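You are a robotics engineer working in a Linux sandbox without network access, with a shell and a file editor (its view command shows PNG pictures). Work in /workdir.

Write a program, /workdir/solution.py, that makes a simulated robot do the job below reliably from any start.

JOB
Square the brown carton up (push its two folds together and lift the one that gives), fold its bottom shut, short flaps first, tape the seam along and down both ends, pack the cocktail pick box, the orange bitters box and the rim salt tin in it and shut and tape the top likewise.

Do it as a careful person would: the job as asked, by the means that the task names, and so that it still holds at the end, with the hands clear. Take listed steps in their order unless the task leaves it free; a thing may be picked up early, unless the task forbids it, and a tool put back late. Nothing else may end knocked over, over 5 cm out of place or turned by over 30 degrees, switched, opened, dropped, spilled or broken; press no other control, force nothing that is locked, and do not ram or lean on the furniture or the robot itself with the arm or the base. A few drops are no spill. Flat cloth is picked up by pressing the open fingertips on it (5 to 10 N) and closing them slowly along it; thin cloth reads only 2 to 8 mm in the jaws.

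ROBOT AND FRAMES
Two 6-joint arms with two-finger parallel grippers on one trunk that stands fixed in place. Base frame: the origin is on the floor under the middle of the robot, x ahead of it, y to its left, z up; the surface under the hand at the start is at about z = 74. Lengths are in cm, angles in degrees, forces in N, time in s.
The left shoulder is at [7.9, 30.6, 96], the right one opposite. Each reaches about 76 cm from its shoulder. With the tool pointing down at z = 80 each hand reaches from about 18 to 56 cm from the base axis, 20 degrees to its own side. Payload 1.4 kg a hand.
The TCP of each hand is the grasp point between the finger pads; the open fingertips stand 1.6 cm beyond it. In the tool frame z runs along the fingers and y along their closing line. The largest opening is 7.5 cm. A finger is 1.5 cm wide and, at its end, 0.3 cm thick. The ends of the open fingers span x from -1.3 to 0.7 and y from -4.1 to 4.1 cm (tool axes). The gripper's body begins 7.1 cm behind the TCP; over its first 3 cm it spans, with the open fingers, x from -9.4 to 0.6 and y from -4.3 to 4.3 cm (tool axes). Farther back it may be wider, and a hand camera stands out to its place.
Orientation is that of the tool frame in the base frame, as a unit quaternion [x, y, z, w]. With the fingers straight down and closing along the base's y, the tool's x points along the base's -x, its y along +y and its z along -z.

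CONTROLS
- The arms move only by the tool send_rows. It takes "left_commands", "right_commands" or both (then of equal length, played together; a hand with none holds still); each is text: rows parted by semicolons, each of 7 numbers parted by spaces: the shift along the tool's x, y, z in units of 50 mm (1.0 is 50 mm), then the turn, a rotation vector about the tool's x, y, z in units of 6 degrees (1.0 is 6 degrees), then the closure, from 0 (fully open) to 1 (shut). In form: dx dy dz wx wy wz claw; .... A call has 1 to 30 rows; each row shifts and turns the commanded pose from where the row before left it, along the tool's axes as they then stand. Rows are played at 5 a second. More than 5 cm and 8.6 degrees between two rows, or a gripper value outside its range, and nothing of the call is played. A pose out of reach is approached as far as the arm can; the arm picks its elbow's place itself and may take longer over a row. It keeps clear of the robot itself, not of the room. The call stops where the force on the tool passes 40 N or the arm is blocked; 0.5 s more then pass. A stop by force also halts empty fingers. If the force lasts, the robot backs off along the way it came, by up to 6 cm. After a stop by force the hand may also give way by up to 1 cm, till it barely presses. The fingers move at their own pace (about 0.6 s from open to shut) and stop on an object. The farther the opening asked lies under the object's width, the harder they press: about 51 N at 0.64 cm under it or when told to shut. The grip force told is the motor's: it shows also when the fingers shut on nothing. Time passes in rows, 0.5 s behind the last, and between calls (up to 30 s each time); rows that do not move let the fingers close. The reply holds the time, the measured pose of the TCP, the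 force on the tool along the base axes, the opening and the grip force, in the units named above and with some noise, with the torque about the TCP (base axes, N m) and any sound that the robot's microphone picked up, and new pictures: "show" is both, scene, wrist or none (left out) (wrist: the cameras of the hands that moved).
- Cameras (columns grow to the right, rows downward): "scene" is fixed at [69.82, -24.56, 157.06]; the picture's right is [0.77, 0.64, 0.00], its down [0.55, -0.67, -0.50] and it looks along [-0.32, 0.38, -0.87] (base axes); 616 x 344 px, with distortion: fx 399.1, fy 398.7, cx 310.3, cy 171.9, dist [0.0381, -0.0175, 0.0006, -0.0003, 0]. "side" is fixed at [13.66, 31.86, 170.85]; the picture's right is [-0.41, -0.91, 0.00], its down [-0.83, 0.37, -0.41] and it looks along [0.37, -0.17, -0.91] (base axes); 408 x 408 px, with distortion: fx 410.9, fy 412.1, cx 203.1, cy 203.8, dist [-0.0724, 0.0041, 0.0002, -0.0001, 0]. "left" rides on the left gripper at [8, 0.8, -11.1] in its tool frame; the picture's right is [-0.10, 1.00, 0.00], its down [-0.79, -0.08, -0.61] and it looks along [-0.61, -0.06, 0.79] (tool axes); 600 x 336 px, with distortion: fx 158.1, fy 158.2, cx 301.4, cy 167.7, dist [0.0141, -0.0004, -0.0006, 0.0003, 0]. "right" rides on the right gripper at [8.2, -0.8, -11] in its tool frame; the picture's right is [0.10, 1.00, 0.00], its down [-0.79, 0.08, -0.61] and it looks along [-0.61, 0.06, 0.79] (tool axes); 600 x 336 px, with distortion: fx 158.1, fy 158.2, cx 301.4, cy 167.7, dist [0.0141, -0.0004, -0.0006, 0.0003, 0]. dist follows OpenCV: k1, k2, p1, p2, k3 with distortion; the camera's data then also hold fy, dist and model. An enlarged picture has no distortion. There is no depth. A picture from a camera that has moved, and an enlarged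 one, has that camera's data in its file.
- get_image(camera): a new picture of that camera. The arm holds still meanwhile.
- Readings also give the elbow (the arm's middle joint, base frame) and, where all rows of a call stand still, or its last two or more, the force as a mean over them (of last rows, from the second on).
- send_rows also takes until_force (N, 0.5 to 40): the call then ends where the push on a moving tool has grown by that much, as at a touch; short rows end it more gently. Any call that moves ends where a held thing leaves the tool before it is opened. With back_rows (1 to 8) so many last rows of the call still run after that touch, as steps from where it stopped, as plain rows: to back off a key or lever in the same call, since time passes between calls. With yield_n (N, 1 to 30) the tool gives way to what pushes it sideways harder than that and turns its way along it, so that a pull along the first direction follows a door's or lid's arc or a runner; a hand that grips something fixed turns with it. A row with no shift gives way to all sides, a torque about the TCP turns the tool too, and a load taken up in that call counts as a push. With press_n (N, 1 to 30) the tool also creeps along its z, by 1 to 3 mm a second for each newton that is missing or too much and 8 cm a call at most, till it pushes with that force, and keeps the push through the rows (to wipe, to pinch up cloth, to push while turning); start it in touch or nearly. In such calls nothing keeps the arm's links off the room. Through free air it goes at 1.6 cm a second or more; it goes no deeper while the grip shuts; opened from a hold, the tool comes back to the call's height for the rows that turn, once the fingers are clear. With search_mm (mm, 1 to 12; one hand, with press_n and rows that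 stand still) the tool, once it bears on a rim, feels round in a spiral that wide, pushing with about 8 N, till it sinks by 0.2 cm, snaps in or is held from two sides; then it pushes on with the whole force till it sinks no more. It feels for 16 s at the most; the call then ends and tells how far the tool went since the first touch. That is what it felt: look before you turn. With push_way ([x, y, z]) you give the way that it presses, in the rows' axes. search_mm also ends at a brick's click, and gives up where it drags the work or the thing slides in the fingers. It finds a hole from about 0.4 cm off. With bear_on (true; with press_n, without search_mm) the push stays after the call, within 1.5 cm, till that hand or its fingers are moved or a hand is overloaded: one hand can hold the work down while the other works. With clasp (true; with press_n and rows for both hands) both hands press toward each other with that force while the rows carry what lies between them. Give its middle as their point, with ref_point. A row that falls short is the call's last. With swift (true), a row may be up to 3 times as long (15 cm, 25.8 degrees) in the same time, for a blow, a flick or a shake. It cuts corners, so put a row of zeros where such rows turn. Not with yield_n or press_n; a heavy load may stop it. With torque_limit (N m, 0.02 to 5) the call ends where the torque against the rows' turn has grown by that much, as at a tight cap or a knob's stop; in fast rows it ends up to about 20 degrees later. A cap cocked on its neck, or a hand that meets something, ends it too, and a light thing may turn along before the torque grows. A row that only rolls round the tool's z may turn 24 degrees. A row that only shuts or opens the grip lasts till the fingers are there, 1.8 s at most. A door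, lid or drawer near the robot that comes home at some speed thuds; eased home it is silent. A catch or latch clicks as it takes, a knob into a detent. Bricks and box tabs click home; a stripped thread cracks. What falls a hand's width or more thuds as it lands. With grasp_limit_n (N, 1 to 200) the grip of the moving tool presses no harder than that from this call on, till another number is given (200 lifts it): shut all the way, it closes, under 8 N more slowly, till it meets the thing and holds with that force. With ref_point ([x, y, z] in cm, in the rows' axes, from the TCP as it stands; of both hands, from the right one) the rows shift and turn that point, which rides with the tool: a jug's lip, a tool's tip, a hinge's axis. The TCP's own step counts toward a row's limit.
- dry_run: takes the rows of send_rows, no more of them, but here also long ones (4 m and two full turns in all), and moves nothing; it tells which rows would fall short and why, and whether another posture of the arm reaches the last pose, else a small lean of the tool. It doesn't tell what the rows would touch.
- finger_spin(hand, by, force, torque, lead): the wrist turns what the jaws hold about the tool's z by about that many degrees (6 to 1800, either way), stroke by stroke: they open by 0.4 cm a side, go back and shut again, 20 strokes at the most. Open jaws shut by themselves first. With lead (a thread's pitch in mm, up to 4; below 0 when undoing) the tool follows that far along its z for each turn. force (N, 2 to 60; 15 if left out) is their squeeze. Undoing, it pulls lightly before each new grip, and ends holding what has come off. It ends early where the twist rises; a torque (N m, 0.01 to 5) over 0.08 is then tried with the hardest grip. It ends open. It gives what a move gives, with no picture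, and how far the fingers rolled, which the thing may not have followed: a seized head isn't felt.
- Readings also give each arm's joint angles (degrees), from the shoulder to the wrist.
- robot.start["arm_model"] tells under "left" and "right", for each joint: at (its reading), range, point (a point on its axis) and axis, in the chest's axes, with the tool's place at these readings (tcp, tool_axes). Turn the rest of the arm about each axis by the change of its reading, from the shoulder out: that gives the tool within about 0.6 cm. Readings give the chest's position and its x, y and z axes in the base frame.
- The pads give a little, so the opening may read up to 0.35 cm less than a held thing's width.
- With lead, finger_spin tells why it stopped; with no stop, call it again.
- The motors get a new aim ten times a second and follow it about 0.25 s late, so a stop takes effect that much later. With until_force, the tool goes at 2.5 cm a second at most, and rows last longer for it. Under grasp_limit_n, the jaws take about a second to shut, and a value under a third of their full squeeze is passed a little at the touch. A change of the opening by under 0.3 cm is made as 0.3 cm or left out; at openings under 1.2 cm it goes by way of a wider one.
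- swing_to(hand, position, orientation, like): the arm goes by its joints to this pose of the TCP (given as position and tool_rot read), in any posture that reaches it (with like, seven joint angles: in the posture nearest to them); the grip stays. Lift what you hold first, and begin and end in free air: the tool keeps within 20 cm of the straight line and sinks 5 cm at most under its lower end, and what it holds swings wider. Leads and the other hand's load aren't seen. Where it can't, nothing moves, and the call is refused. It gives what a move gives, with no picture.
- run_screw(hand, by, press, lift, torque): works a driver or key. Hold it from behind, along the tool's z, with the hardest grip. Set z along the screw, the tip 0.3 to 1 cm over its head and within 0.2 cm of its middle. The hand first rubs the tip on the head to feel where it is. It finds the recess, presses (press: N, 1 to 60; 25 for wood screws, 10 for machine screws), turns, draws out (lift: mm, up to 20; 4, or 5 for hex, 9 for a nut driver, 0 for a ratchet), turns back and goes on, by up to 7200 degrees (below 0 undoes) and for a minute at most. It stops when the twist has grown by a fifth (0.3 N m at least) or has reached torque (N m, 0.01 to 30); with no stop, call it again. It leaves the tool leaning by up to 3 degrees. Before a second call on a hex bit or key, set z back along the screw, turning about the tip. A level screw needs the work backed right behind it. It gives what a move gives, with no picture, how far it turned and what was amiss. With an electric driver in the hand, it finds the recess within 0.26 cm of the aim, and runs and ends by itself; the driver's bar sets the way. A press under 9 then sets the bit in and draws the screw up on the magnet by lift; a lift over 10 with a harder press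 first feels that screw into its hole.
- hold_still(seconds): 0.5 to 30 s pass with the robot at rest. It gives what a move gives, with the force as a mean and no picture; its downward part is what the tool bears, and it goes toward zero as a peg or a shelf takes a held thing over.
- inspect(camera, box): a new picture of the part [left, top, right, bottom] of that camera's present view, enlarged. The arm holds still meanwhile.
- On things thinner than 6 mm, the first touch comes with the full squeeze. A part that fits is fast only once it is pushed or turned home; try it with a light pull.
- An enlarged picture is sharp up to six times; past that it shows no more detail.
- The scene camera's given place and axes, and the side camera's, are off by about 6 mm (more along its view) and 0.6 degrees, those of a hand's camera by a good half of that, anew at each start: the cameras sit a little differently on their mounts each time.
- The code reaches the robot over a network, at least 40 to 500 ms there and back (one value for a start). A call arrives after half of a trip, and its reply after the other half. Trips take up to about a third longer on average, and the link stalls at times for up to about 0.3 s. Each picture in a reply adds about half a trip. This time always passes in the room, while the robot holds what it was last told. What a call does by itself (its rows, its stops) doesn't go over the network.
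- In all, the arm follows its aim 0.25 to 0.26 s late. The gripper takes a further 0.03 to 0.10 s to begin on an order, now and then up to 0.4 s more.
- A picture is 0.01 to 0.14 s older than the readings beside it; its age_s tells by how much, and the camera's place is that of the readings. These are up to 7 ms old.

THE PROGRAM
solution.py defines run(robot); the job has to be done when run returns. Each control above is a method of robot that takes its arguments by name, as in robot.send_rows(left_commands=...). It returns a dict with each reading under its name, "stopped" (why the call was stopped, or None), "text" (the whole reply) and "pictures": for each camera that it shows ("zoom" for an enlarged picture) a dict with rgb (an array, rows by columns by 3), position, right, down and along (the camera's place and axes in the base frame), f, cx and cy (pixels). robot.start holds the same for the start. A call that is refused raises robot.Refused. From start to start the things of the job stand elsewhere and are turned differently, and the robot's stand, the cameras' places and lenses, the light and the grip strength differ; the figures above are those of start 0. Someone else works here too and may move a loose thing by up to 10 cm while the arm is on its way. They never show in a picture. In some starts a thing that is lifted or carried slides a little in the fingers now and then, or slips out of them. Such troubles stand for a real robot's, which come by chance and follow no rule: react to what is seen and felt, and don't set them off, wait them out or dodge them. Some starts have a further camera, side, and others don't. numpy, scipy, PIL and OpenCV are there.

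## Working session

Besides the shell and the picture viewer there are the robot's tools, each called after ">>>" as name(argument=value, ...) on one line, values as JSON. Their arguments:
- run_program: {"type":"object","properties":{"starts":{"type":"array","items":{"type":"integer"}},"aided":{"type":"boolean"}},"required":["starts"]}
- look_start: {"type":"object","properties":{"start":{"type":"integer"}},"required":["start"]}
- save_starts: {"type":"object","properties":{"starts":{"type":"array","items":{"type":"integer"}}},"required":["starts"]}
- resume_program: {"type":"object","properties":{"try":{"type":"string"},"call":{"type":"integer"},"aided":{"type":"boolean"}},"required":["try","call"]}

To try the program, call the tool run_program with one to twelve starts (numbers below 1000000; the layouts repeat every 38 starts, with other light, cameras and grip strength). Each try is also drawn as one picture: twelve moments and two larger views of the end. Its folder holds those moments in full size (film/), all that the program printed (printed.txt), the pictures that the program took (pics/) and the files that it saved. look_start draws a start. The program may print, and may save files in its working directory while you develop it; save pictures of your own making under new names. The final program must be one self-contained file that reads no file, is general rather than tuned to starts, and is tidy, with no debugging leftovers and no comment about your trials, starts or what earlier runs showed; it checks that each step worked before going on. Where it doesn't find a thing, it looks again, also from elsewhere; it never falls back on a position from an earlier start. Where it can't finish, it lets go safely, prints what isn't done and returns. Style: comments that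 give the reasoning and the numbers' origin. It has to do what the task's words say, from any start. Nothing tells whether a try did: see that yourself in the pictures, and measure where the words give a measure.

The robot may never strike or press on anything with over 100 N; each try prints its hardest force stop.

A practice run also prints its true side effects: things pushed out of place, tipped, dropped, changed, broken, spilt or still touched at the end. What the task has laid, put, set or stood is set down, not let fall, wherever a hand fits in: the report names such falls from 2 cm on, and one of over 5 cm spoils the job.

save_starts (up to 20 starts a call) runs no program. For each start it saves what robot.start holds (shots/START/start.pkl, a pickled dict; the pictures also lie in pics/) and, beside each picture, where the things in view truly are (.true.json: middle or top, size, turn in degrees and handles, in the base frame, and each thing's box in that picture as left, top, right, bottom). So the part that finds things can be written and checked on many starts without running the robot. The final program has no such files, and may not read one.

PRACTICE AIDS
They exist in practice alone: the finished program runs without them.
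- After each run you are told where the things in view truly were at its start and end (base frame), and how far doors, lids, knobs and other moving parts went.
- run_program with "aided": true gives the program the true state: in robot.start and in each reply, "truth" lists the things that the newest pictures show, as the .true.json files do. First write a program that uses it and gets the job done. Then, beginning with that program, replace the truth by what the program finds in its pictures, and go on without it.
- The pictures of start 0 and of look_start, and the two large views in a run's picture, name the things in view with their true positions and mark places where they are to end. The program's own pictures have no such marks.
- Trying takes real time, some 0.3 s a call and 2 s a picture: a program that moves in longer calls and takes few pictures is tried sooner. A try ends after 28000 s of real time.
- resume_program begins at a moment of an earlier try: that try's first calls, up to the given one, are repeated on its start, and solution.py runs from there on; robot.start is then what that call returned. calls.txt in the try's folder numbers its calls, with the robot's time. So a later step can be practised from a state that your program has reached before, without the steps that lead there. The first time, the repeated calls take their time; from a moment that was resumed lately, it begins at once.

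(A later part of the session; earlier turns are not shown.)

```bash
cd /workdir; cat src/a_geometry.py src/b_arms.py src/c_things.py
```

```text
import functools
import itertools

import cv2
import numpy as np
from scipy.spatial.transform import Rotation

# ---------------------------------------------------------------- geometry
# Poses are 4 x 4 matrices (or stacks of them), in cm and degrees.

EX, EY, EZ = np.eye(3)
TABLE = 74.0
LEFT, RIGHT = HANDS = ("left", "right")
OTHER = {LEFT: RIGHT, RIGHT: LEFT}


def first(items):
    return items[0]


def vec(*a):
    return np.array(a, float)


def norm(v):
    return np.sqrt((np.asarray(v) ** 2).sum(-1))


def unit(v):
    return np.asarray(v) / (norm(v)[..., None] + 1e-12)


def dot(a, b):
    return (a * b).sum(-1)


def sin(d):
    return np.sin(np.radians(d))


def cos(d):
    return np.cos(np.radians(d))


def angle(y, x):
    return np.degrees(np.arctan2(y, x))


def wrap(d):
    return (d + 180) % 360 - 180


def pose(p=(0, 0, 0), r=np.eye(3)):
    t = np.zeros(np.broadcast_shapes(np.shape(p)[:-1], np.shape(r)[:-2]) + (4, 4))
    t[..., :3, :3], t[..., :3, 3], t[..., 3, 3] = r, p, 1
    return t


def shift(x, y, z):
    return pose(np.stack(np.broadcast_arrays(x, y, z), -1))


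def spin(axis, degrees):
    i, j = (axis + 1) % 3, (axis + 2) % 3
    t = np.zeros(np.shape(degrees) + (4, 4))
    t[..., axis, axis] = t[..., 3, 3] = 1
    t[..., i, i] = t[..., j, j] = cos(degrees)
    t[..., j, i] = sin(degrees)
    t[..., i, j] = -t[..., j, i]
    return t


def rx(degrees):
    return spin(0, degrees)


def ry(degrees):
    return spin(1, degrees)


def rz(degrees):
    return spin(2, degrees)


def nudge(x):
    """The pose for a shift and a rotation vector."""
    return pose(x[:3], cv2.Rodrigues(np.radians(x[3:6]))[0])


def inv(t):
    r = np.swapaxes(t[..., :3, :3], -1, -2)
    return pose(-(r @ t[..., :3, 3:])[..., 0], r)


def at(t, p):
    """Point(s) p of frame(s) t."""
    p = np.asarray(p, float)
    if p.ndim == 1:
        return t[..., :3, :3] @ p + t[..., :3, 3]
    return p @ np.swapaxes(t[..., :3, :3], -1, -2) + t[..., None, :3, 3]


def place(t):
    return t[..., :3, 3]


def heading(t, axis=0):
    return angle(t[..., 1, axis], t[..., 0, axis])


def rotvec(t):
    return Rotation.from_matrix(t[..., :3, :3]).as_rotvec(degrees=True)


def between(a, b, count):
    """count evenly spaced poses after a, the last of them b."""
    s = np.linspace(0, 1, count + 1)[1:, None]
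    r = Rotation.from_rotvec(rotvec(inv(a) @ b) * s, degrees=True).as_matrix()
    return pose(place(a) + s * (place(b) - place(a)), a[:3, :3] @ r)


def choices(*ranges):
    """Every combination of the ranges' values, as one array per range."""
    return [g.ravel() for g in np.meshgrid(*[np.array(r, float) for r in ranges], indexing="ij")]


# ---------------------------------------------------------------- the arms
# Link lengths and ranges are those of robot.start["arm_model"]. The joints are: azimuth,
# shoulder, elbow, wrist pitch, wrist swing and roll. A posture q holds their true angles.

MOUNT = {LEFT: vec(6, 30, 96), RIGHT: vec(6, -30, 96)}
LOW = vec(-148, -88, 25, -88, -88, -118)
HIGH = vec(148, 118, 175, 88, 88, 118)
LINKS = [(shift(0, 0, 0), 2, 1), (shift(2, 0, 0), 1, 1), (shift(0, 0, 26.4), 1, 1),
         (shift(-6, 0, 24.5), 1, 1), (shift(0, 0, 7.4), 0, -1), (shift(0, 0, 0), 2, 1)]
TOOL = shift(4.4, 0, 16.63)
TIP, WIDE = vec(0, 0, 1.6), 7.5
WEIGHTS = [(1, (0, 0, 13), 12.7), (2, (-6, 0, 12), 9.8), (3, (-3, 0, 5), 7.8), (5, (0, 0, 6), 8.8)]
SOFTNESS = np.degrees(1 / vec(260, 260, 260, 12, 12, 10))  # degrees that a motor gives per N m

# What the motors' readings leave out, as usual value and spread: the joints' zeros, their
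# flex per N m, the arm's seat on the trunk and the camera's on the hand.
FAULTS, FAULT_SPREADS = np.array(
    [(0, 1), (0, 1), (0, 1), (0, 3), (0, 2), (0, 5)]
    + [(.03, .001), (.035, .03), (.02, .03), (.45, .25), (.9, .3), (.5, .001)]
    + [(0, .6), (0, .4), (-.35, .3), (0, .5), (-1.2, .5), (0, .001)]
    + [(0, .3)] * 3 + [(0, .35)] * 3).T


class Arm:
    """The kinematics of one arm with its faults; without them, as the robot believes it to be."""

    def __init__(self, hand, faults=0 * FAULTS):
        self.hand, self.faults = hand, faults
        self.zeros, self.flex, seat, camera = np.split(faults, (6, 12, 18))
        self.base, self.camera_seat = pose(MOUNT[hand]) @ nudge(seat), nudge(camera)

    def links(self, q):
        """The frames of the six links and the tool."""
        t, frames = self.base, []
        for i, (step, axis, sign) in enumerate(LINKS):
            t = t @ step @ spin(axis, sign * q[..., i])
            frames.append(t)
        return frames + [t @ TOOL]

    def tool(self, q):
        return self.links(q)[-1]

    def joints(self, t):
        """Closed-form inverse of tool. Beyond reach, the elbow leaves its range."""
        t = inv(self.base) @ t
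        x, z, wrist = t[..., :3, 0], t[..., :3, 2], at(t, -place(TOOL))
        azimuth = angle(wrist[..., 1], wrist[..., 0])
        out = np.stack([cos(azimuth), sin(azimuth), 0 * azimuth], -1)
        pitch = wrap(angle(dot(z, out), z[..., 2]) - 130) + 130
        swing = np.degrees(np.arcsin(np.clip(dot(z, np.cross(EZ, out)), -1, 1)))
        unrolled = cos(pitch)[..., None] * out - sin(pitch)[..., None] * EZ
        roll = angle(dot(np.cross(unrolled, x), z), dot(unrolled, x))
        r, h = dot(wrist, out) - 2 - 7.4 * sin(pitch), wrist[..., 2] - 7.4 * cos(pitch)
        upper, fore = 26.4, np.hypot(6, 24.5)
        c = (r * r + h * h - upper ** 2 - fore ** 2) / (2 * upper * fore)
        bend = np.degrees(np.arccos(np.clip(c, -1, 1)))
        shoulder = angle(r, h) - angle(fore * sin(bend), upper + fore * cos(bend))
        elbow = bend + angle(6, 24.5)
        return np.stack([azimuth, shoulder, elbow - 200 * np.maximum(c - 1, 0),
                         pitch - shoulder - elbow, swing, roll], -1)

    def leeway(self, q):
        """Degrees to the nearest end of a joint's range."""
        return np.minimum(q - self.zeros - LOW, HIGH + self.zeros - q).min(-1)

    def torques(self, q, loads):
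        """The joints' torques for exerting these (link, point on it, force) loads."""
        frames, torque = self.links(q), 0 * q
        axes = np.stack([sign * f[..., :3, axis] for f, (_, axis, sign) in zip(frames, LINKS)], -2)
        pivots = np.stack([place(f) for f in frames[:6]], -2)
        for link, point, force in loads:
            lever = at(frames[link], point)[..., None, :] - pivots
            torque = torque + dot(axes, np.cross(lever, force[..., None, :])) / 100 * (np.arange(6) <= link)
        return torque

    def misreading(self, q):
        """True angles less read ones, for an empty hand."""
        weights = [(link, point, weight * EZ) for link, point, weight in WEIGHTS]
        return self.zeros - self.flex * self.torques(q, weights)


def beads(a, b, count):
    return list(np.linspace(a, b, count))


# The arm as balls (x, y, z, radius) in the frames of its links, measured from pictures.
ARM_BALLS = [np.array(balls) for balls in (
    [(0, 0, -7, 3.8), (1, 0, -1, 4.8)],
    beads((0, 0, 6, 3.4), (0, 0, 21, 3.4), 5) + [(0, 0, 26.4, 4.8)],
    [(-4.5, 0, 3, 4.6)] + beads((-6, 0, 8, 3.3), (-6, 0, 20, 3.3), 4) + [(-6, 0, 24.5, 4.5)],
    [(-3.5, 0, 3.5, 3.6), (-6.8, 0, 7.4, 3.7)])]
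# In the tool's frame: the wrist, the gripper's body with its camera, and one finger from its
# tip to its heel, with y counted from its inner face.
WRIST = [(-4.4, 0, -16.6, 3.6), (-4.4, 0, -12.6, 3.6)]
PALM = ([(x, y, -8.4, 1.9) for x in (-7.8, -4.4, -1) for y in (-2.9, 0, 2.9)]
        + beads((1.5, 0, -11.5, 1), (5.5, 0, -11.5, 1), 3) + [(8.6, 0, -11.8, 1.5)])
FINGER = np.array([(0, .15, 1.2, .45), (-.3, .3, .2, .6), (-.3, .5, -1.2, .85), (-1.7, .5, -1, .8),
                   (-.5, .9, -3, 1.1), (-3.4, 1, -2.6, 1.2), (-.9, 1.4, -5.3, 1.5),
                   (-4.4, 1.4, -4.6, 1.6), (-6.4, 1.2, -3.9, 1.3), (-8.4, 1.2, -4.5, 1.3)])
PARTS = ARM_BALLS + [WRIST, PALM, FINGER, FINGER * (1, -1, 1, 1)]
PART_OF = np.repeat(range(len(PARTS)), [len(part) for part in PARTS])
RADII, HAND = np.concatenate(PARTS)[:, 3], np.concatenate(PARTS[4:])
NOTHING = np.zeros((0, 4))


def hand_balls(width):
    side = (1. * (PART_OF == 6) - (PART_OF == 7))[PART_OF >= 4]
    return HAND[:, :3] + np.multiply.outer(width, side)[..., None] / 2 * EY


class Body:
    """An arm with its jaws at some width and, as balls in the tool's frame, what it carries."""

    def __init__(self, arm, width=0., cargo=NOTHING):
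        self.arm, self.hand, self.cargo = arm, hand_balls(width), cargo[:, :3]
        self.radii = np.concatenate([RADII, cargo[:, 3]])
        self.part = np.concatenate([PART_OF, np.full(len(cargo), 8)])

    def balls(self, q):
        frames = self.arm.links(q)
        return np.concatenate([at(frame, balls[:, :3]) for frame, balls in zip(frames, ARM_BALLS)]
                              + [at(frames[6], self.hand), at(frames[6], self.cargo)], -2)


# ---------------------------------------------------------------- the things
# A model is a list of (shape, pose). Colours are chromaticities as View computes them.

CARD, TAPE, RED = (.11, .13), (.23, .21), (.48, .02)
ORANGE, BLUE, GREEN, PAINT = (.3, .21), (-.07, -.17), (-.18, .09), (-.03, -.11)


class Shape:
    """A box, or with round_=True an upright cylinder, given by its half sizes."""

    def __init__(self, half, colour=None, round_=False):
        self.half, self.colour, self.round = vec(*half), colour, round_
        if colour is None:
            return
        if round_:
            a = np.arange(0, 360, 15)
            ring = np.stack([cos(a), sin(a), 0 * a], 1) * self.half
        else:
            ring = np.array([(1, 1, 0), (-1, 1, 0), (-1, -1, 0), (1, -1, 0)]) * self.half
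        ahead, up = np.roll(ring, -1, 0), EZ * self.half
        sides = unit(np.cross(ahead - ring, EZ))
        samples = []
        for i, (a, b, side) in enumerate(zip(ring, ahead, sides)):
            for start, end, face in ((a + up, b + up, EZ), (a - up, b - up, -EZ),
                                     (a - up, a + up, sides[i - 1])):
                count = round(norm(end - start) / .75)
                samples += [(start + (end - start) * (k + .5) / count, unit(end - start), side, face)
                            for k in range(count)]
        # Points along the edges, the edge's direction there, and the normals of its two faces.
        self.points, self.ways, self.face_a, self.face_b = np.array(samples).transpose(1, 0, 2)

    def distance(self, p):
        d = np.abs(p) - self.half
        if self.round:
            d = np.stack([norm(p[..., :2]) - self.half[0], d[..., 2]], -1)
        return norm(np.maximum(d, 0)) + np.minimum(d.max(-1), 0)

    def hit(self, eye, rays):
        """How far along each ray it is entered (inf if missed)."""
        with np.errstate(divide="ignore", invalid="ignore"):
            a, b = (-self.half - eye) / rays, (self.half - eye) / rays
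            enter, leave = np.minimum(a, b), np.maximum(a, b)
            if self.round:
                square = dot(rays[:, :2], rays[:, :2])
                middle = -(rays[:, :2] @ eye[:2]) / square
                chord = np.sqrt(middle ** 2 - (eye[:2] @ eye[:2] - self.half[0] ** 2) / square)
                enter[:, 0], leave[:, 0] = middle - chord, middle + chord
            enter, leave = enter.max(1), leave.min(1)
            return np.where((enter < leave) & (enter > 0), enter, np.inf)


def moved(t, model):
    return [(shape, t @ local) for shape, local in model]


def gaps(points, model, horizon=11):
    """How far each point is from the model; beyond the horizon that does not matter."""
    flat = points.reshape(-1, 3)
    nearest = np.full(len(flat), 99.)
    for shape, t in model:
        local = (flat - place(t)) @ t[:3, :3]
        within = np.abs(local) < shape.half + horizon
        close = np.flatnonzero(within[:, 0] & within[:, 1] & within[:, 2])
        nearest[close] = np.minimum(nearest[close], shape.distance(local[close]))
    return nearest.reshape(points.shape[:-1])


# The carton: 21 x 15 inside, card 0.35 thick. Its frame lies in its middle when it is square,
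# x across, y along its length and z toward the end that is being shut. The four walls are
# numbered counter-clockwise from the one at -x, so that the even ones are the long ones.
THICK, FLAP = .35, 7.66
HINGE = (5.05, 4.66, 5.05, 4.66)
WALLS = [Shape((THICK / 2, w, h), CARD) for w, h in zip((10.5, 7.5) * 2, HINGE)]
FLAPS = [Shape((THICK / 2, w, FLAP / 2), CARD) for w in (10.25, 7.2) * 2]
OPEN, SHUT = (0, 0, 0, 0), (90, 90, 90, 90)


def ahead_of_middle(opening):
    """How far wall 0 is shifted along the carton when that is not square."""
    return 7.5 * cos(opening) * EY


def corners(opening):
    """The inner corners, when the fold between walls 0 and 3 has opened by that angle."""
    a, b, across = vec(-7.5, 10.5, 0), vec(-7.5, -10.5, 0), 15 * vec(sin(opening), -cos(opening), 0)
    return np.array([a, b, b + across, a + across]) + ahead_of_middle(opening)


def wall_frame(i, opening=90):
    """In the middle of wall i, with x pointing into the carton."""
    ends = corners(opening)
    along = ends[(i + 1) % 4] - ends[i]
    return pose(ends[i] + along / 2) @ rz(angle(along[0], -along[1])) @ shift(-THICK / 2, 0, 0)


def flap_frame(i, fold, opening=90):
    """In the middle of upper flap i's hinge, with z toward its free edge."""
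    return wall_frame(i, opening) @ shift(0, 0, HINGE[i]) @ ry(fold)


def carton_model(opening=90, upper=OPEN, lower=OPEN):
    """Four walls, four upper flaps, four lower flaps."""
    walls = [wall_frame(i, opening) for i in range(4)]
    model = list(zip(WALLS, walls))
    for sign, folds in ((1, upper), (-1, lower)):
        model += [(FLAPS[i], walls[i] @ pose(sign * HINGE[i] * EZ) @ ry(sign * folds[i]) @ pose(sign * FLAP / 2 * EZ))
                  for i in range(4)]
    return model


LYING = shift(0, 0, 7.5 + THICK) @ ry(-90)  # from the table under wall 0 to the carton's frame

# The tape gun as it lies on its side: x toward its nose, y toward the side of its blade.
ROLLER, ROLLER_RADIUS, HANDLE_Y = vec(14.05, -5.2, 0), 1.2, -1.7
GUN = [(Shape((6, 1.05, 1.4), RED), shift(-9.3, HANDLE_Y, 0)),
       (Shape((3.7, 3.7, .05), RED, True), shift(3.3, .75, 2.45)),
       (Shape((5.5, 5.5, 2.6), round_=True), shift(3.3, .75, -.25)),
       (Shape((ROLLER_RADIUS, ROLLER_RADIUS, 2.7), round_=True), pose(ROLLER)),
       (Shape((4, 1.9, 2.7)), shift(9.7, -2.1, 0) @ rz(-35))]
CARTON, TAPE_GUN, GUN_BOARD, GIFT_BOARD, LEAFLET = "carton", "tape gun", "tape gun board", "gift board", "leaflet"
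PICKS, BITTERS, SALT = GOODS = ("cocktail pick box", "orange bitters box", "rim salt tin")
BOARD = .9
MODELS = {
    TAPE_GUN: GUN,
    GUN_BOARD: [(Shape((17, 8, BOARD / 2), CARD), pose())],
    GIFT_BOARD: [(Shape((8, 14, BOARD / 2), CARD), pose())],
    LEAFLET: [(Shape((.5, 22, 14.1)), shift(9.65 + 4.4 * side, 0, 13.2) @ ry(-20 * side)) for side in (-1, 1)],
    PICKS: [(Shape((6, 2.25, 1.1), BLUE), pose())],
    BITTERS: [(Shape((5.5, 2, 2), ORANGE), pose())],
    SALT: [(Shape((2.7, 2.7, 1.85), round_=True), pose()), (Shape((2.72, 2.72, 1.35), GREEN, True), shift(0, 0, -.55)),
           (Shape((2.35, 2.35, .05), GREEN, True), shift(0, 0, 1.85))],
}
BALLS = {
    TAPE_GUN: np.array([(3.3 + 3 * cos(a), .75 + 3 * sin(a), -.2, 2.9) for a in range(0, 360, 45)]
                       + beads((-14, HANDLE_Y, 0, 1.7), (-4, HANDLE_Y, 0, 1.7), 4) + [(9.5, -2, 0, 2.7), (13, -4.3, 0, 2.5)]),
    PICKS: np.array([(x, y, 0, 1.3) for x in np.linspace(-4.8, 4.8, 5) for y in (-1.1, 1.1)]),
    BITTERS: np.array(beads((-3.6, 0, 0, 2.2), (3.6, 0, 0, 2.2), 4)),
    SALT: np.array([(cos(a), sin(a), 0, 2) for a in range(0, 360, 90)]),
}
WIDTHS = {TAPE_GUN: 2.2, PICKS: 4.5, BITTERS: 4, SALT: 5.5}
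RESTS = {TAPE_GUN: 2.9, PICKS: 1.1, BITTERS: 2, SALT: 1.9}  # height of a thing's middle over its base
TURNS = {TAPE_GUN: range(0, 360, 10), PICKS: range(0, 180, 12), BITTERS: range(0, 180, 12), SALT: [0]}
# The beam that carries the arms and the mast on it.
TRUNK = [(Shape((12, 43, 3)), shift(4, 0, 82.4)), (Shape((6, 6, 45), round_=True), shift(-4.5, 0, 130))]
SHOULDER = {hand: [(Shape((5.3, 5.3, 9), round_=True), pose(MOUNT[hand] - EZ))] for hand in HANDS}
TABLE_TOP = [(Shape((150, 150, 10)), shift(0, 0, TABLE - 10))]
CEILING = [(Shape((150, 150, 10)), shift(0, 0, 150))]  # lamps hang above 140 cm
FLAT = moved(LYING, carton_model(2))


def beyond(direction, distance):
    """All that lies farther than the distance in that direction, as a part of a model."""
    return Shape((50, 200, 100)), rz(direction) @ shift(distance + 50, 0, 100)
```

```bash
cd /workdir; cat src/d_seeing.py src/e_paths.py src/f_rig.py
```

```text
# ---------------------------------------------------------------- seeing

class View:
    """A picture, the camera's pose as told and as found (eye), and how the robot stood."""

    def __init__(self, camera, picture, stance):
        self.camera, self.stance = camera, stance
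        self.rgb = np.array(picture["rgb"], np.float32)
        # Where the red is burnt out, it is restored as for brown: as far over green as that is over blue.
        red, green, blue = self.rgb.transpose(2, 0, 1)
        red += np.clip((red - 240) / 10, 0, 1) * np.maximum(2 * green - blue - red, 0)
        soft = cv2.GaussianBlur(self.rgb, (0, 0), .8) + 6
        self.chroma = -1.5 * np.diff(soft) / soft.sum(-1, keepdims=True)
        axes = np.column_stack([picture[k] for k in ("right", "down", "along")])
        self.eye = self.told = pose(picture["position"], Rotation.from_matrix(axes).as_matrix())
        self.focus = vec(picture["f"], picture.get("fy", picture["f"]))
        self.centre = vec(picture["cx"], picture["cy"]) - .5  # counted from the first pixel's middle
        self.lens = picture.get("dist", [0] * 5)
        self.balls = self.radii = None

    def settle(self, arms, seats):
        """Place the camera and the robot's balls by a calibration."""
        if self.camera in HANDS:
            self.eye = hand_eye(arms[self.camera], self.stance[self.camera][0], self.told)
        else:
            self.eye = self.told @ nudge(seats[self.camera])
        balls = np.concatenate([Body(arms[hand], width).balls(read + arms[hand].misreading(read))
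                                for hand, (read, width) in self.stance.items()])
        radii = np.tile(RADII, 2)
        away = norm(balls - place(self.eye)) > radii + 2.5  # the rest is this very camera's housing
        self.balls, self.radii = balls[away], radii[away] + .3
        return self

    def project(self, points, eye=None):
        eye = self.eye if eye is None else eye
        local = (points - place(eye)) @ eye[:3, :3]
        depth = np.maximum(local[..., 2], .25 * norm(local[..., :2]) + 1e-6)  # behind: off the picture
        x, y = local[..., 0] / depth, local[..., 1] / depth
        k1, k2, p1, p2, k3 = self.lens
        r = np.minimum(x * x + y * y, 1.3 * dot(self.centre, self.centre) / self.focus[0] ** 2)
        scale = 1 + r * (k1 + r * (k2 + r * k3)) + 2 * (p1 * y + p2 * x)
        return self.centre + self.focus * np.stack([x * scale + p2 * r, y * scale + p1 * r], -1)

    def read(self, image, pixels):
        """The image at a table of pixels."""
        return cv2.remap(image, pixels.astype(np.float32), None, cv2.INTER_LINEAR, borderMode=cv2.BORDER_REPLICATE)

    def shows(self, points, others=()):
        """Which of the points are in the picture, and behind neither the robot nor the others."""
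        pixels, eye = self.project(points), place(self.eye)
        seen = ((pixels > 3) & (pixels < vec(*self.rgb.shape[1::-1]) - 4)).all(-1)
        rays, balls = points[seen] - eye, self.balls - eye
        along = (unit(rays) @ balls.T).astype(np.float32)
        hidden = ((along > np.sqrt(dot(balls, balls) - self.radii ** 2)) & (along < norm(rays)[:, None])).any(1)
        seen[seen] = ~hidden & (first_hit(eye, rays, TRUNK + list(others)) > 1)
        return seen


def hand_eye(arm, read, told):
    """Where a hand's camera truly is when the motors read so and it is told to be there."""
    return arm.tool(read + arm.misreading(read)) @ inv(Arm(arm.hand).tool(read)) @ told @ arm.camera_seat


def first_hit(eye, rays, model):
    nearest = np.full(len(rays), np.inf)
    for shape, t in model:
        nearest = np.minimum(nearest, shape.hit((eye - place(t)) @ t[:3, :3], rays @ t[:3, :3]))
    return nearest


def likeness(chroma, colour):
    """1 at the colour, falling to 0 at 65 % of its distance from grey."""
    colour = np.asarray(colour)
    return np.clip(2 - norm(chroma - colour) / (.325 * norm(colour)), 0, 1)


class Outline:
    """Points on the edges at which a view should show a model against another colour."""

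    def __init__(self, view, model, others=()):
        self.view, eye, rows = view, place(view.eye), []
        for i, (shape, t) in enumerate(model):
            if shape.colour is None:
                continue
            sight = unit((eye - place(t)) @ t[:3, :3] - shape.points)
            rim = dot(sight, shape.face_a) * dot(sight, shape.face_b) < 0
            local, out = shape.points[rim], unit(np.cross(sight, shape.ways)[rim])
            out *= np.sign(dot(out, (shape.face_a + shape.face_b)[rim]))[:, None]
            rows.append(np.column_stack([np.full(len(local), i), local, at(t, local), out @ t[:3, :3].T,
                                         shape.ways[rim] @ t[:3, :3].T, np.tile(shape.colour, (len(local), 1))]))
        rows = np.concatenate(rows)
        points, out = rows[:, 4:7], rows[:, 7:10]
        solids = list(model) + list(others)
        keep = view.shows(points + .05 * out, solids)
        for colour in {shape.colour for shape, _ in model} - {None}:
            alike = [(shape, t) for shape, t in solids if shape.colour == colour]
            mine = keep & (rows[:, 13:] == colour).all(1)
            for step in (.2, .8):
                keep[mine] &= np.isinf(first_hit(eye, (points + step * out)[mine] - eye, alike))
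        part, self.local, self.points, self.out, ways, self.colour = np.split(rows[keep], (1, 4, 7, 10, 13), 1)
        self.part = part[:, 0].astype(int)
        self.pixels = view.project(self.points)
        along = unit(view.project(self.points + .05 * ways) - self.pixels)
        self.normal = along[:, ::-1] * (1, -1)
        scale = dot(view.project(self.points + .05 * self.out) - self.pixels, self.normal) / .05
        self.normal *= np.sign(scale)[:, None]
        self.scale = np.abs(scale)  # pixels per cm
        self.found = np.zeros(len(self.part), bool)

    def match(self, reach):
        """Move each pixel, by up to reach cm along its normal, to where the model's colour ends."""
        if not len(self.part):
            return self
        view, index = self.view, np.arange(len(self.part))
        blur = np.maximum(1.2, .1 * self.scale)[:, None] * self.normal
        steps = np.linspace(-1, 1, 41) * np.maximum(reach * self.scale, 1.5)[:, None]
        line = self.pixels[:, None] + steps[..., None] * self.normal[:, None]
        inside, outside = [norm(view.read(view.chroma, line + s * blur[:, None]) - self.colour[:, None])
                           / norm(self.colour)[:, None] for s in (-1.4, 1.4)]
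        contrast = np.minimum(outside, 1) - np.maximum(inside, .15)
        best = (contrast * (1 - .35 * np.abs(np.linspace(-1, 1, 41)))).argmax(1)
        self.found = contrast[index, best] > .2
        # Chromaticity leans toward the brighter side, so the exact place is that of the raw colours' step.
        fine = np.linspace(-2.2, 2.2, 23)
        pixels = line[index, best]
        for _ in range(2):
            profile = view.read(view.rgb, pixels[:, None] + fine[:, None] * blur[:, None])
            tint = dot(np.diff(profile), self.colour[:, None])
            rise = np.maximum(np.diff(tint, axis=1), 0) ** 2 + 1e-9
            pixels = pixels + blur * (rise @ (fine[1:] - .1) / rise.sum(1))[:, None]
        self.pixels = pixels
        return self

    def misses(self, model, eye=None):
        """How far, in cm, the model's edges lie from the pixels that were found."""
        t = np.array([t for _, t in model])[self.part]
        points = (t[:, :3, :3] @ self.local[..., None])[..., 0] + place(t)
        return (dot(self.view.project(points, eye) - self.pixels, self.normal) / self.scale)[self.found]


def solve(misses, x, spread, scale, noise=.15):
    """One robust Gauss-Newton step. x is expected near 0, within spread; misses beyond scale fade out."""
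    e = misses(x)
    slopes = np.array([(misses(x + d) - e) / .01 for d in .01 * np.eye(len(x))]).T
    prior, step = np.diag((noise / np.asarray(spread, float)) ** 2), 0 * x
    for widen in (3, 2, 1.4, 1, 1, 1):
        weight = 1 / (1 + ((e + slopes @ step) / (scale * widen)) ** 2) ** 2
        step = -np.linalg.solve(slopes.T @ (slopes * weight[:, None]) + prior, slopes.T @ (weight * e) + prior @ x)
    return x + step


def fit(build, spread, views, others=(), reaches=(1.5, .8, .4, .3)):
    """The parameters x for which the model build(x) matches the views.

    Also returns the share and the number of the outline's points that agree to 2 mm.
    """
    x = np.zeros(len(spread))
    for reach in reaches:
        outlines = [Outline(view, build(x), others).match(reach) for view in views]

        def misses(x):
            model = build(x)
            return np.concatenate([outline.misses(model) for outline in outlines])

        x = solve(misses, x, spread, reach / 2)
    agreed = int((np.abs(misses(x)) < .2).sum())
    return x, agreed / max(1, sum(len(outline.part) for outline in outlines)), agreed


def ground(middle, radius, height):
    """A square table of points, 1 cm apart, at one height."""
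    steps = np.arange(-radius, radius + 1.)
    return np.stack(np.broadcast_arrays(middle[0] + steps[:, None], middle[1] + steps, height), -1)


def chart(views, points, colour, others=()):
    """How much of the colour the views show at the points, on average; a little where none sees."""
    total, count = .1, .3
    for view in views:
        seen = view.shows(points, others)
        total, count = total + seen * likeness(view.read(view.chroma, view.project(points)), colour), count + seen
    return total / count


def guesses(model, views, middle, radius, turns, others=(), count=4):
    """Poses around the middle at which level slices through a model have its colours, and the rim has not."""
    size = int(max(norm(at(t, shape.points)[:, :2]).max() for shape, t in model if shape.colour)) + 4
    slices = {(shape.colour, round(at(t, shape.points)[:, 2].max())): at(t, shape.points)[:, 2].max()
              for shape, t in model if shape.colour}
    scores = 0
    for (colour, _), height in slices.items():
        found = chart(views, ground(middle, radius + size, middle[2] + height), colour, others)
        alike = [part for part in model if part[0].colour == colour]
        layer = []
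        for turn in turns:
            distance = gaps(ground((0, 0), size, height), moved(rz(turn), alike))
            inside, rim = distance < .5, (distance > 1.2) & (distance < 3.2)
            stencil = inside / inside.sum() - rim / rim.sum()
            layer.append(cv2.filter2D(found, -1, stencil * np.sqrt(inside.sum()))[size:-size, size:-size])
        scores = scores + np.array(layer)
    poses = []
    for _ in range(count):
        k, i, j = np.unravel_index(scores.argmax(), scores.shape)
        poses.append(pose(middle + vec(i - radius, j - radius, 0)) @ rz(turns[k]))
        scores[np.abs(wrap(np.array(turns) - turns[k])) < 25, max(i - 3, 0):i + 4, max(j - 3, 0):j + 4] = -np.inf
    return poses


def slid(t, x):
    """The pose t, shifted by x[:2] and turned by x[2] on the table."""
    return pose(place(t) + (x[0], x[1], 0), rz(x[2])[:3, :3] @ t[:3, :3])


def find(model, views, middle, radius, turns, others=()):
    """The best pose for a thing that lies somewhere around the middle, and the share of its outline that agrees."""
    results = []
    for guess in guesses(model, views, middle, radius, turns, others):
        x, share, count = fit(lambda x: moved(slid(guess, x), model), (2, 2, 10), views, others)
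        results.append((count / (count / max(share, .01) + 15), slid(guess, x)))
        if results[-1][0] > .7:
            break
    return max(results, key=first)[::-1]


# ---------------------------------------------------------------- paths

class Trouble(Exception):
    """A step cannot be done or has not worked."""


def gap_between(a, radii_a, b, radii_b):
    square = dot(a, a)[..., :, None] + dot(b, b)[..., None, :] - 2 * a @ np.swapaxes(b, -1, -2)
    return (np.sqrt(np.abs(square)) - radii_a[:, None] - radii_b).min((-1, -2))


def own_gap(body, balls):
    """The room between an arm's far end and the trunk, the other shoulder, its own upper arm and its forearm."""
    def part(inner, outer):
        mine = (body.part >= inner) & (body.part <= outer)
        return balls[..., mine, :], body.radii[mine]

    far, radii = part(2, 8)
    return np.minimum.reduce([(gaps(far, TRUNK + SHOULDER[OTHER[body.arm.hand]]) - radii).min(-1) - .4, gap_between(*part(0, 1), *part(3, 8)) - 1.6,
                              gap_between(*part(2, 2), *part(5, 8)) + 1.5])


def stride(a, b, degrees=2.):
    return np.linspace(a, b, 2 + int(np.abs((b - a) * (1, 1, 1, .6, .6, .5)).max() / degrees))


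def route(start, goal, room, wanted, random):
    """A list of postures from start to goal along which room(q) keeps up to what is wanted.

    Two random trees are grown toward each other, and the path is then shortened.
    """
    ends = np.array([start, goal])
    at_ends = np.minimum(room(ends), wanted) - .15

    def free(a, b):
        """The part of the straight way from a to b that is free. Near a tight end, less room will do."""
        q = stride(a, b)
        need = np.minimum(wanted, (at_ends + .08 * np.maximum(norm(q[:, None] - ends) - 4, 0)).min(1))
        blocked = np.flatnonzero(room(q) < need)
        return (q[max(blocked[0] - 2, 0)], False) if len(blocked) else (b, True)

    def grow(tree, target):
        branch = min(tree, key=lambda branch: norm(branch[-1] - target))
        reached, arrived = free(branch[-1], target)
        if arrived or norm(reached - branch[-1]) > 3:
            tree.append(branch + [reached])
        return arrived

    trees = [[start]], [[goal]]
    for turn in range(500):
        mine, other = trees[::-1] if turn % 2 else trees
        if turn:
            near = mine[random.integers(len(mine))][-1]
            grow(mine, np.clip(near + random.normal(0, 25, 6) - (0, 10, 10, 0, 0, 0), LOW + 9, HIGH - 9))
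        if grow(other, mine[-1][-1]):
            break
    else:
        return None
    path = trees[0][-1] + trees[1][-1][-2::-1]
    for _ in range(40 * (len(path) > 2)):
        if len(path) > 2:
            i, j = sorted(random.choice(len(path) - 1, 2, replace=False))
            a, b = [path[k] + random.random() * (path[k + 1] - path[k]) for k in (i, j)]
            if free(path[i], path[j + 1])[1]:
                path[i + 1:j + 1] = []
            elif free(a, b)[1]:
                path[i + 1:j + 1] = [a, b]
    return path


# ---------------------------------------------------------------- the robot

class Blocked(Trouble):
    """A move was cut short."""


class Rig:
    """The robot, commanded by true postures and by the forces that its hands are to exert."""

    def __init__(self, robot):
        self.robot, self.reply, self.heard = robot, robot.start, ""
        self.arms = {hand: Arm(hand, FAULTS) for hand in HANDS}
        self.seats = {camera: np.zeros(6) for camera in ("scene", "side") if camera in robot.start["pictures"]}
        self.width = {hand: WIDE for hand in HANDS}
        self.command, self.aim, self.borne = {}, {}, {hand: [] for hand in HANDS}
        self.take_up()

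    def read(self, hand):
        """The motors' angles."""
        turn = Rotation.from_quat(self.reply[hand + "_tool_rot"]).as_matrix()
        return Arm(hand).joints(pose(self.reply[hand + "_position"], turn))

    def posture(self, hand):
        return self.read(hand) + self.arms[hand].misreading(self.read(hand))

    def tool(self, hand):
        return self.arms[hand].tool(self.posture(hand))

    def opening(self, hand):
        return self.reply[hand + "_width"]

    def take_up(self, hands=HANDS):
        """After a stop, the robot's commanded pose is where the hand is."""
        for hand in hands:
            self.command[hand], self.aim[hand] = self.read(hand), self.posture(hand)

    def recalibrate(self, faults, seats):
        self.arms, self.seats = {hand: Arm(hand, faults[hand]) for hand in HANDS}, seats
        self.aim = {hand: self.posture(hand) for hand in HANDS}

    def view(self, camera, reply=None):
        picture = (reply or self.robot.get_image(camera=camera))["pictures"][camera]
        stance = {hand: (self.read(hand), self.opening(hand)) for hand in HANDS}
        return View(camera, picture, stance).settle(self.arms, self.seats)

    def move(self, paths, speed=8., loads=None, widths=None, rest=1, **options):
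        """Take the hands through their postures in step, at up to speed cm/s, then rest for some rows.

        loads gives a hand's (point on the tool, force) pairs, and widths its opening; forces and
        openings may differ from posture to posture. The soft joints are led by what they will give.
        """
        commands, openings, effort = {}, {}, 0
        for hand, q in paths.items():
            arm, q = self.arms[hand], np.array(q)
            torques = arm.torques(q, [(6, *load) for load in (loads or {}).get(hand, []) + self.borne[hand]])
            motors = q - arm.misreading(q) + torques * (SOFTNESS + arm.flex)
            commands[hand] = np.vstack([self.command[hand], np.clip(motors, LOW + 1, HIGH - 1)])
            openings[hand] = np.append(self.width[hand], np.zeros(len(q)) + (widths or {}).get(hand, self.width[hand]))
            # A degree at the shoulder moves the hand by about 0.6 cm, one at the wrist by about 0.3 cm.
            swing = np.abs(np.diff(commands[hand], axis=0))
            travel = norm(np.diff(place(arm.tool(commands[hand])), axis=0))
            effort = np.maximum(effort, np.maximum(travel, norm(swing * (.6, .6, .45, .35, .35, .3))))
            self.aim[hand], self.width[hand] = q[-1], openings[hand][-1]
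        counts = np.ceil(effort * 5 / speed + 1e-6).astype(int)
        times = np.concatenate([[0]] + [k + np.arange(1, n + 1) / n for k, n in enumerate(counts)] + [[len(counts)] * rest])
        rows = {}
        for hand, motors in commands.items():
            table = np.column_stack([np.interp(times, np.arange(len(motors)), c) for c in (*motors.T, openings[hand])])
            tools = Arm(hand).tool(table[:, :6])
            steps = inv(tools[:-1]) @ tools[1:]
            rows[hand] = np.column_stack([place(steps) / 5, rotvec(steps) / 6, np.clip(1 - table[1:, 6] / WIDE, 0, 1)])
            self.command[hand] = motors[-1]
        self.play(rows, options)

    def play(self, rows, options):
        rows = halved(rows)
        for done in range(0, max(map(len, rows.values())), 30):
            text = {hand + "_commands": ";".join(" ".join(f"{v:.6f}" for v in row) for row in table[done:done + 30])
                    for hand, table in rows.items()}
            self.reply = self.robot.send_rows(**text, **options)
            self.heard += str(self.reply.get("heard", ""))
            reasons = [value for key, value in self.reply.items() if value and (key == "stopped" or "out of reach" in key)]
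            if reasons:
                self.take_up(rows)
                raise Blocked(str(reasons[0]))


def halved(rows):
    """The rows, with each that is longer than the robot allows (5 cm, 8.6 degrees) cut in two."""
    long = np.any([(norm(table[:, :3]) > .98) | (norm(table[:, 3:6]) > 1.4) for table in rows.values()], 0)
    if not long.any():
        return rows
    result = {}
    for hand, table in rows.items():
        table = np.repeat(np.where(long[:, None], table * ([.5] * 6 + [1]), table), 1 + long, 0)
        second = np.cumsum(1 + long)[long] - 1
        table[second, :3] = Rotation.from_rotvec(-6 * table[second, 3:6], degrees=True).apply(table[second, :3])
        result[hand] = table
    return halved(result)
```

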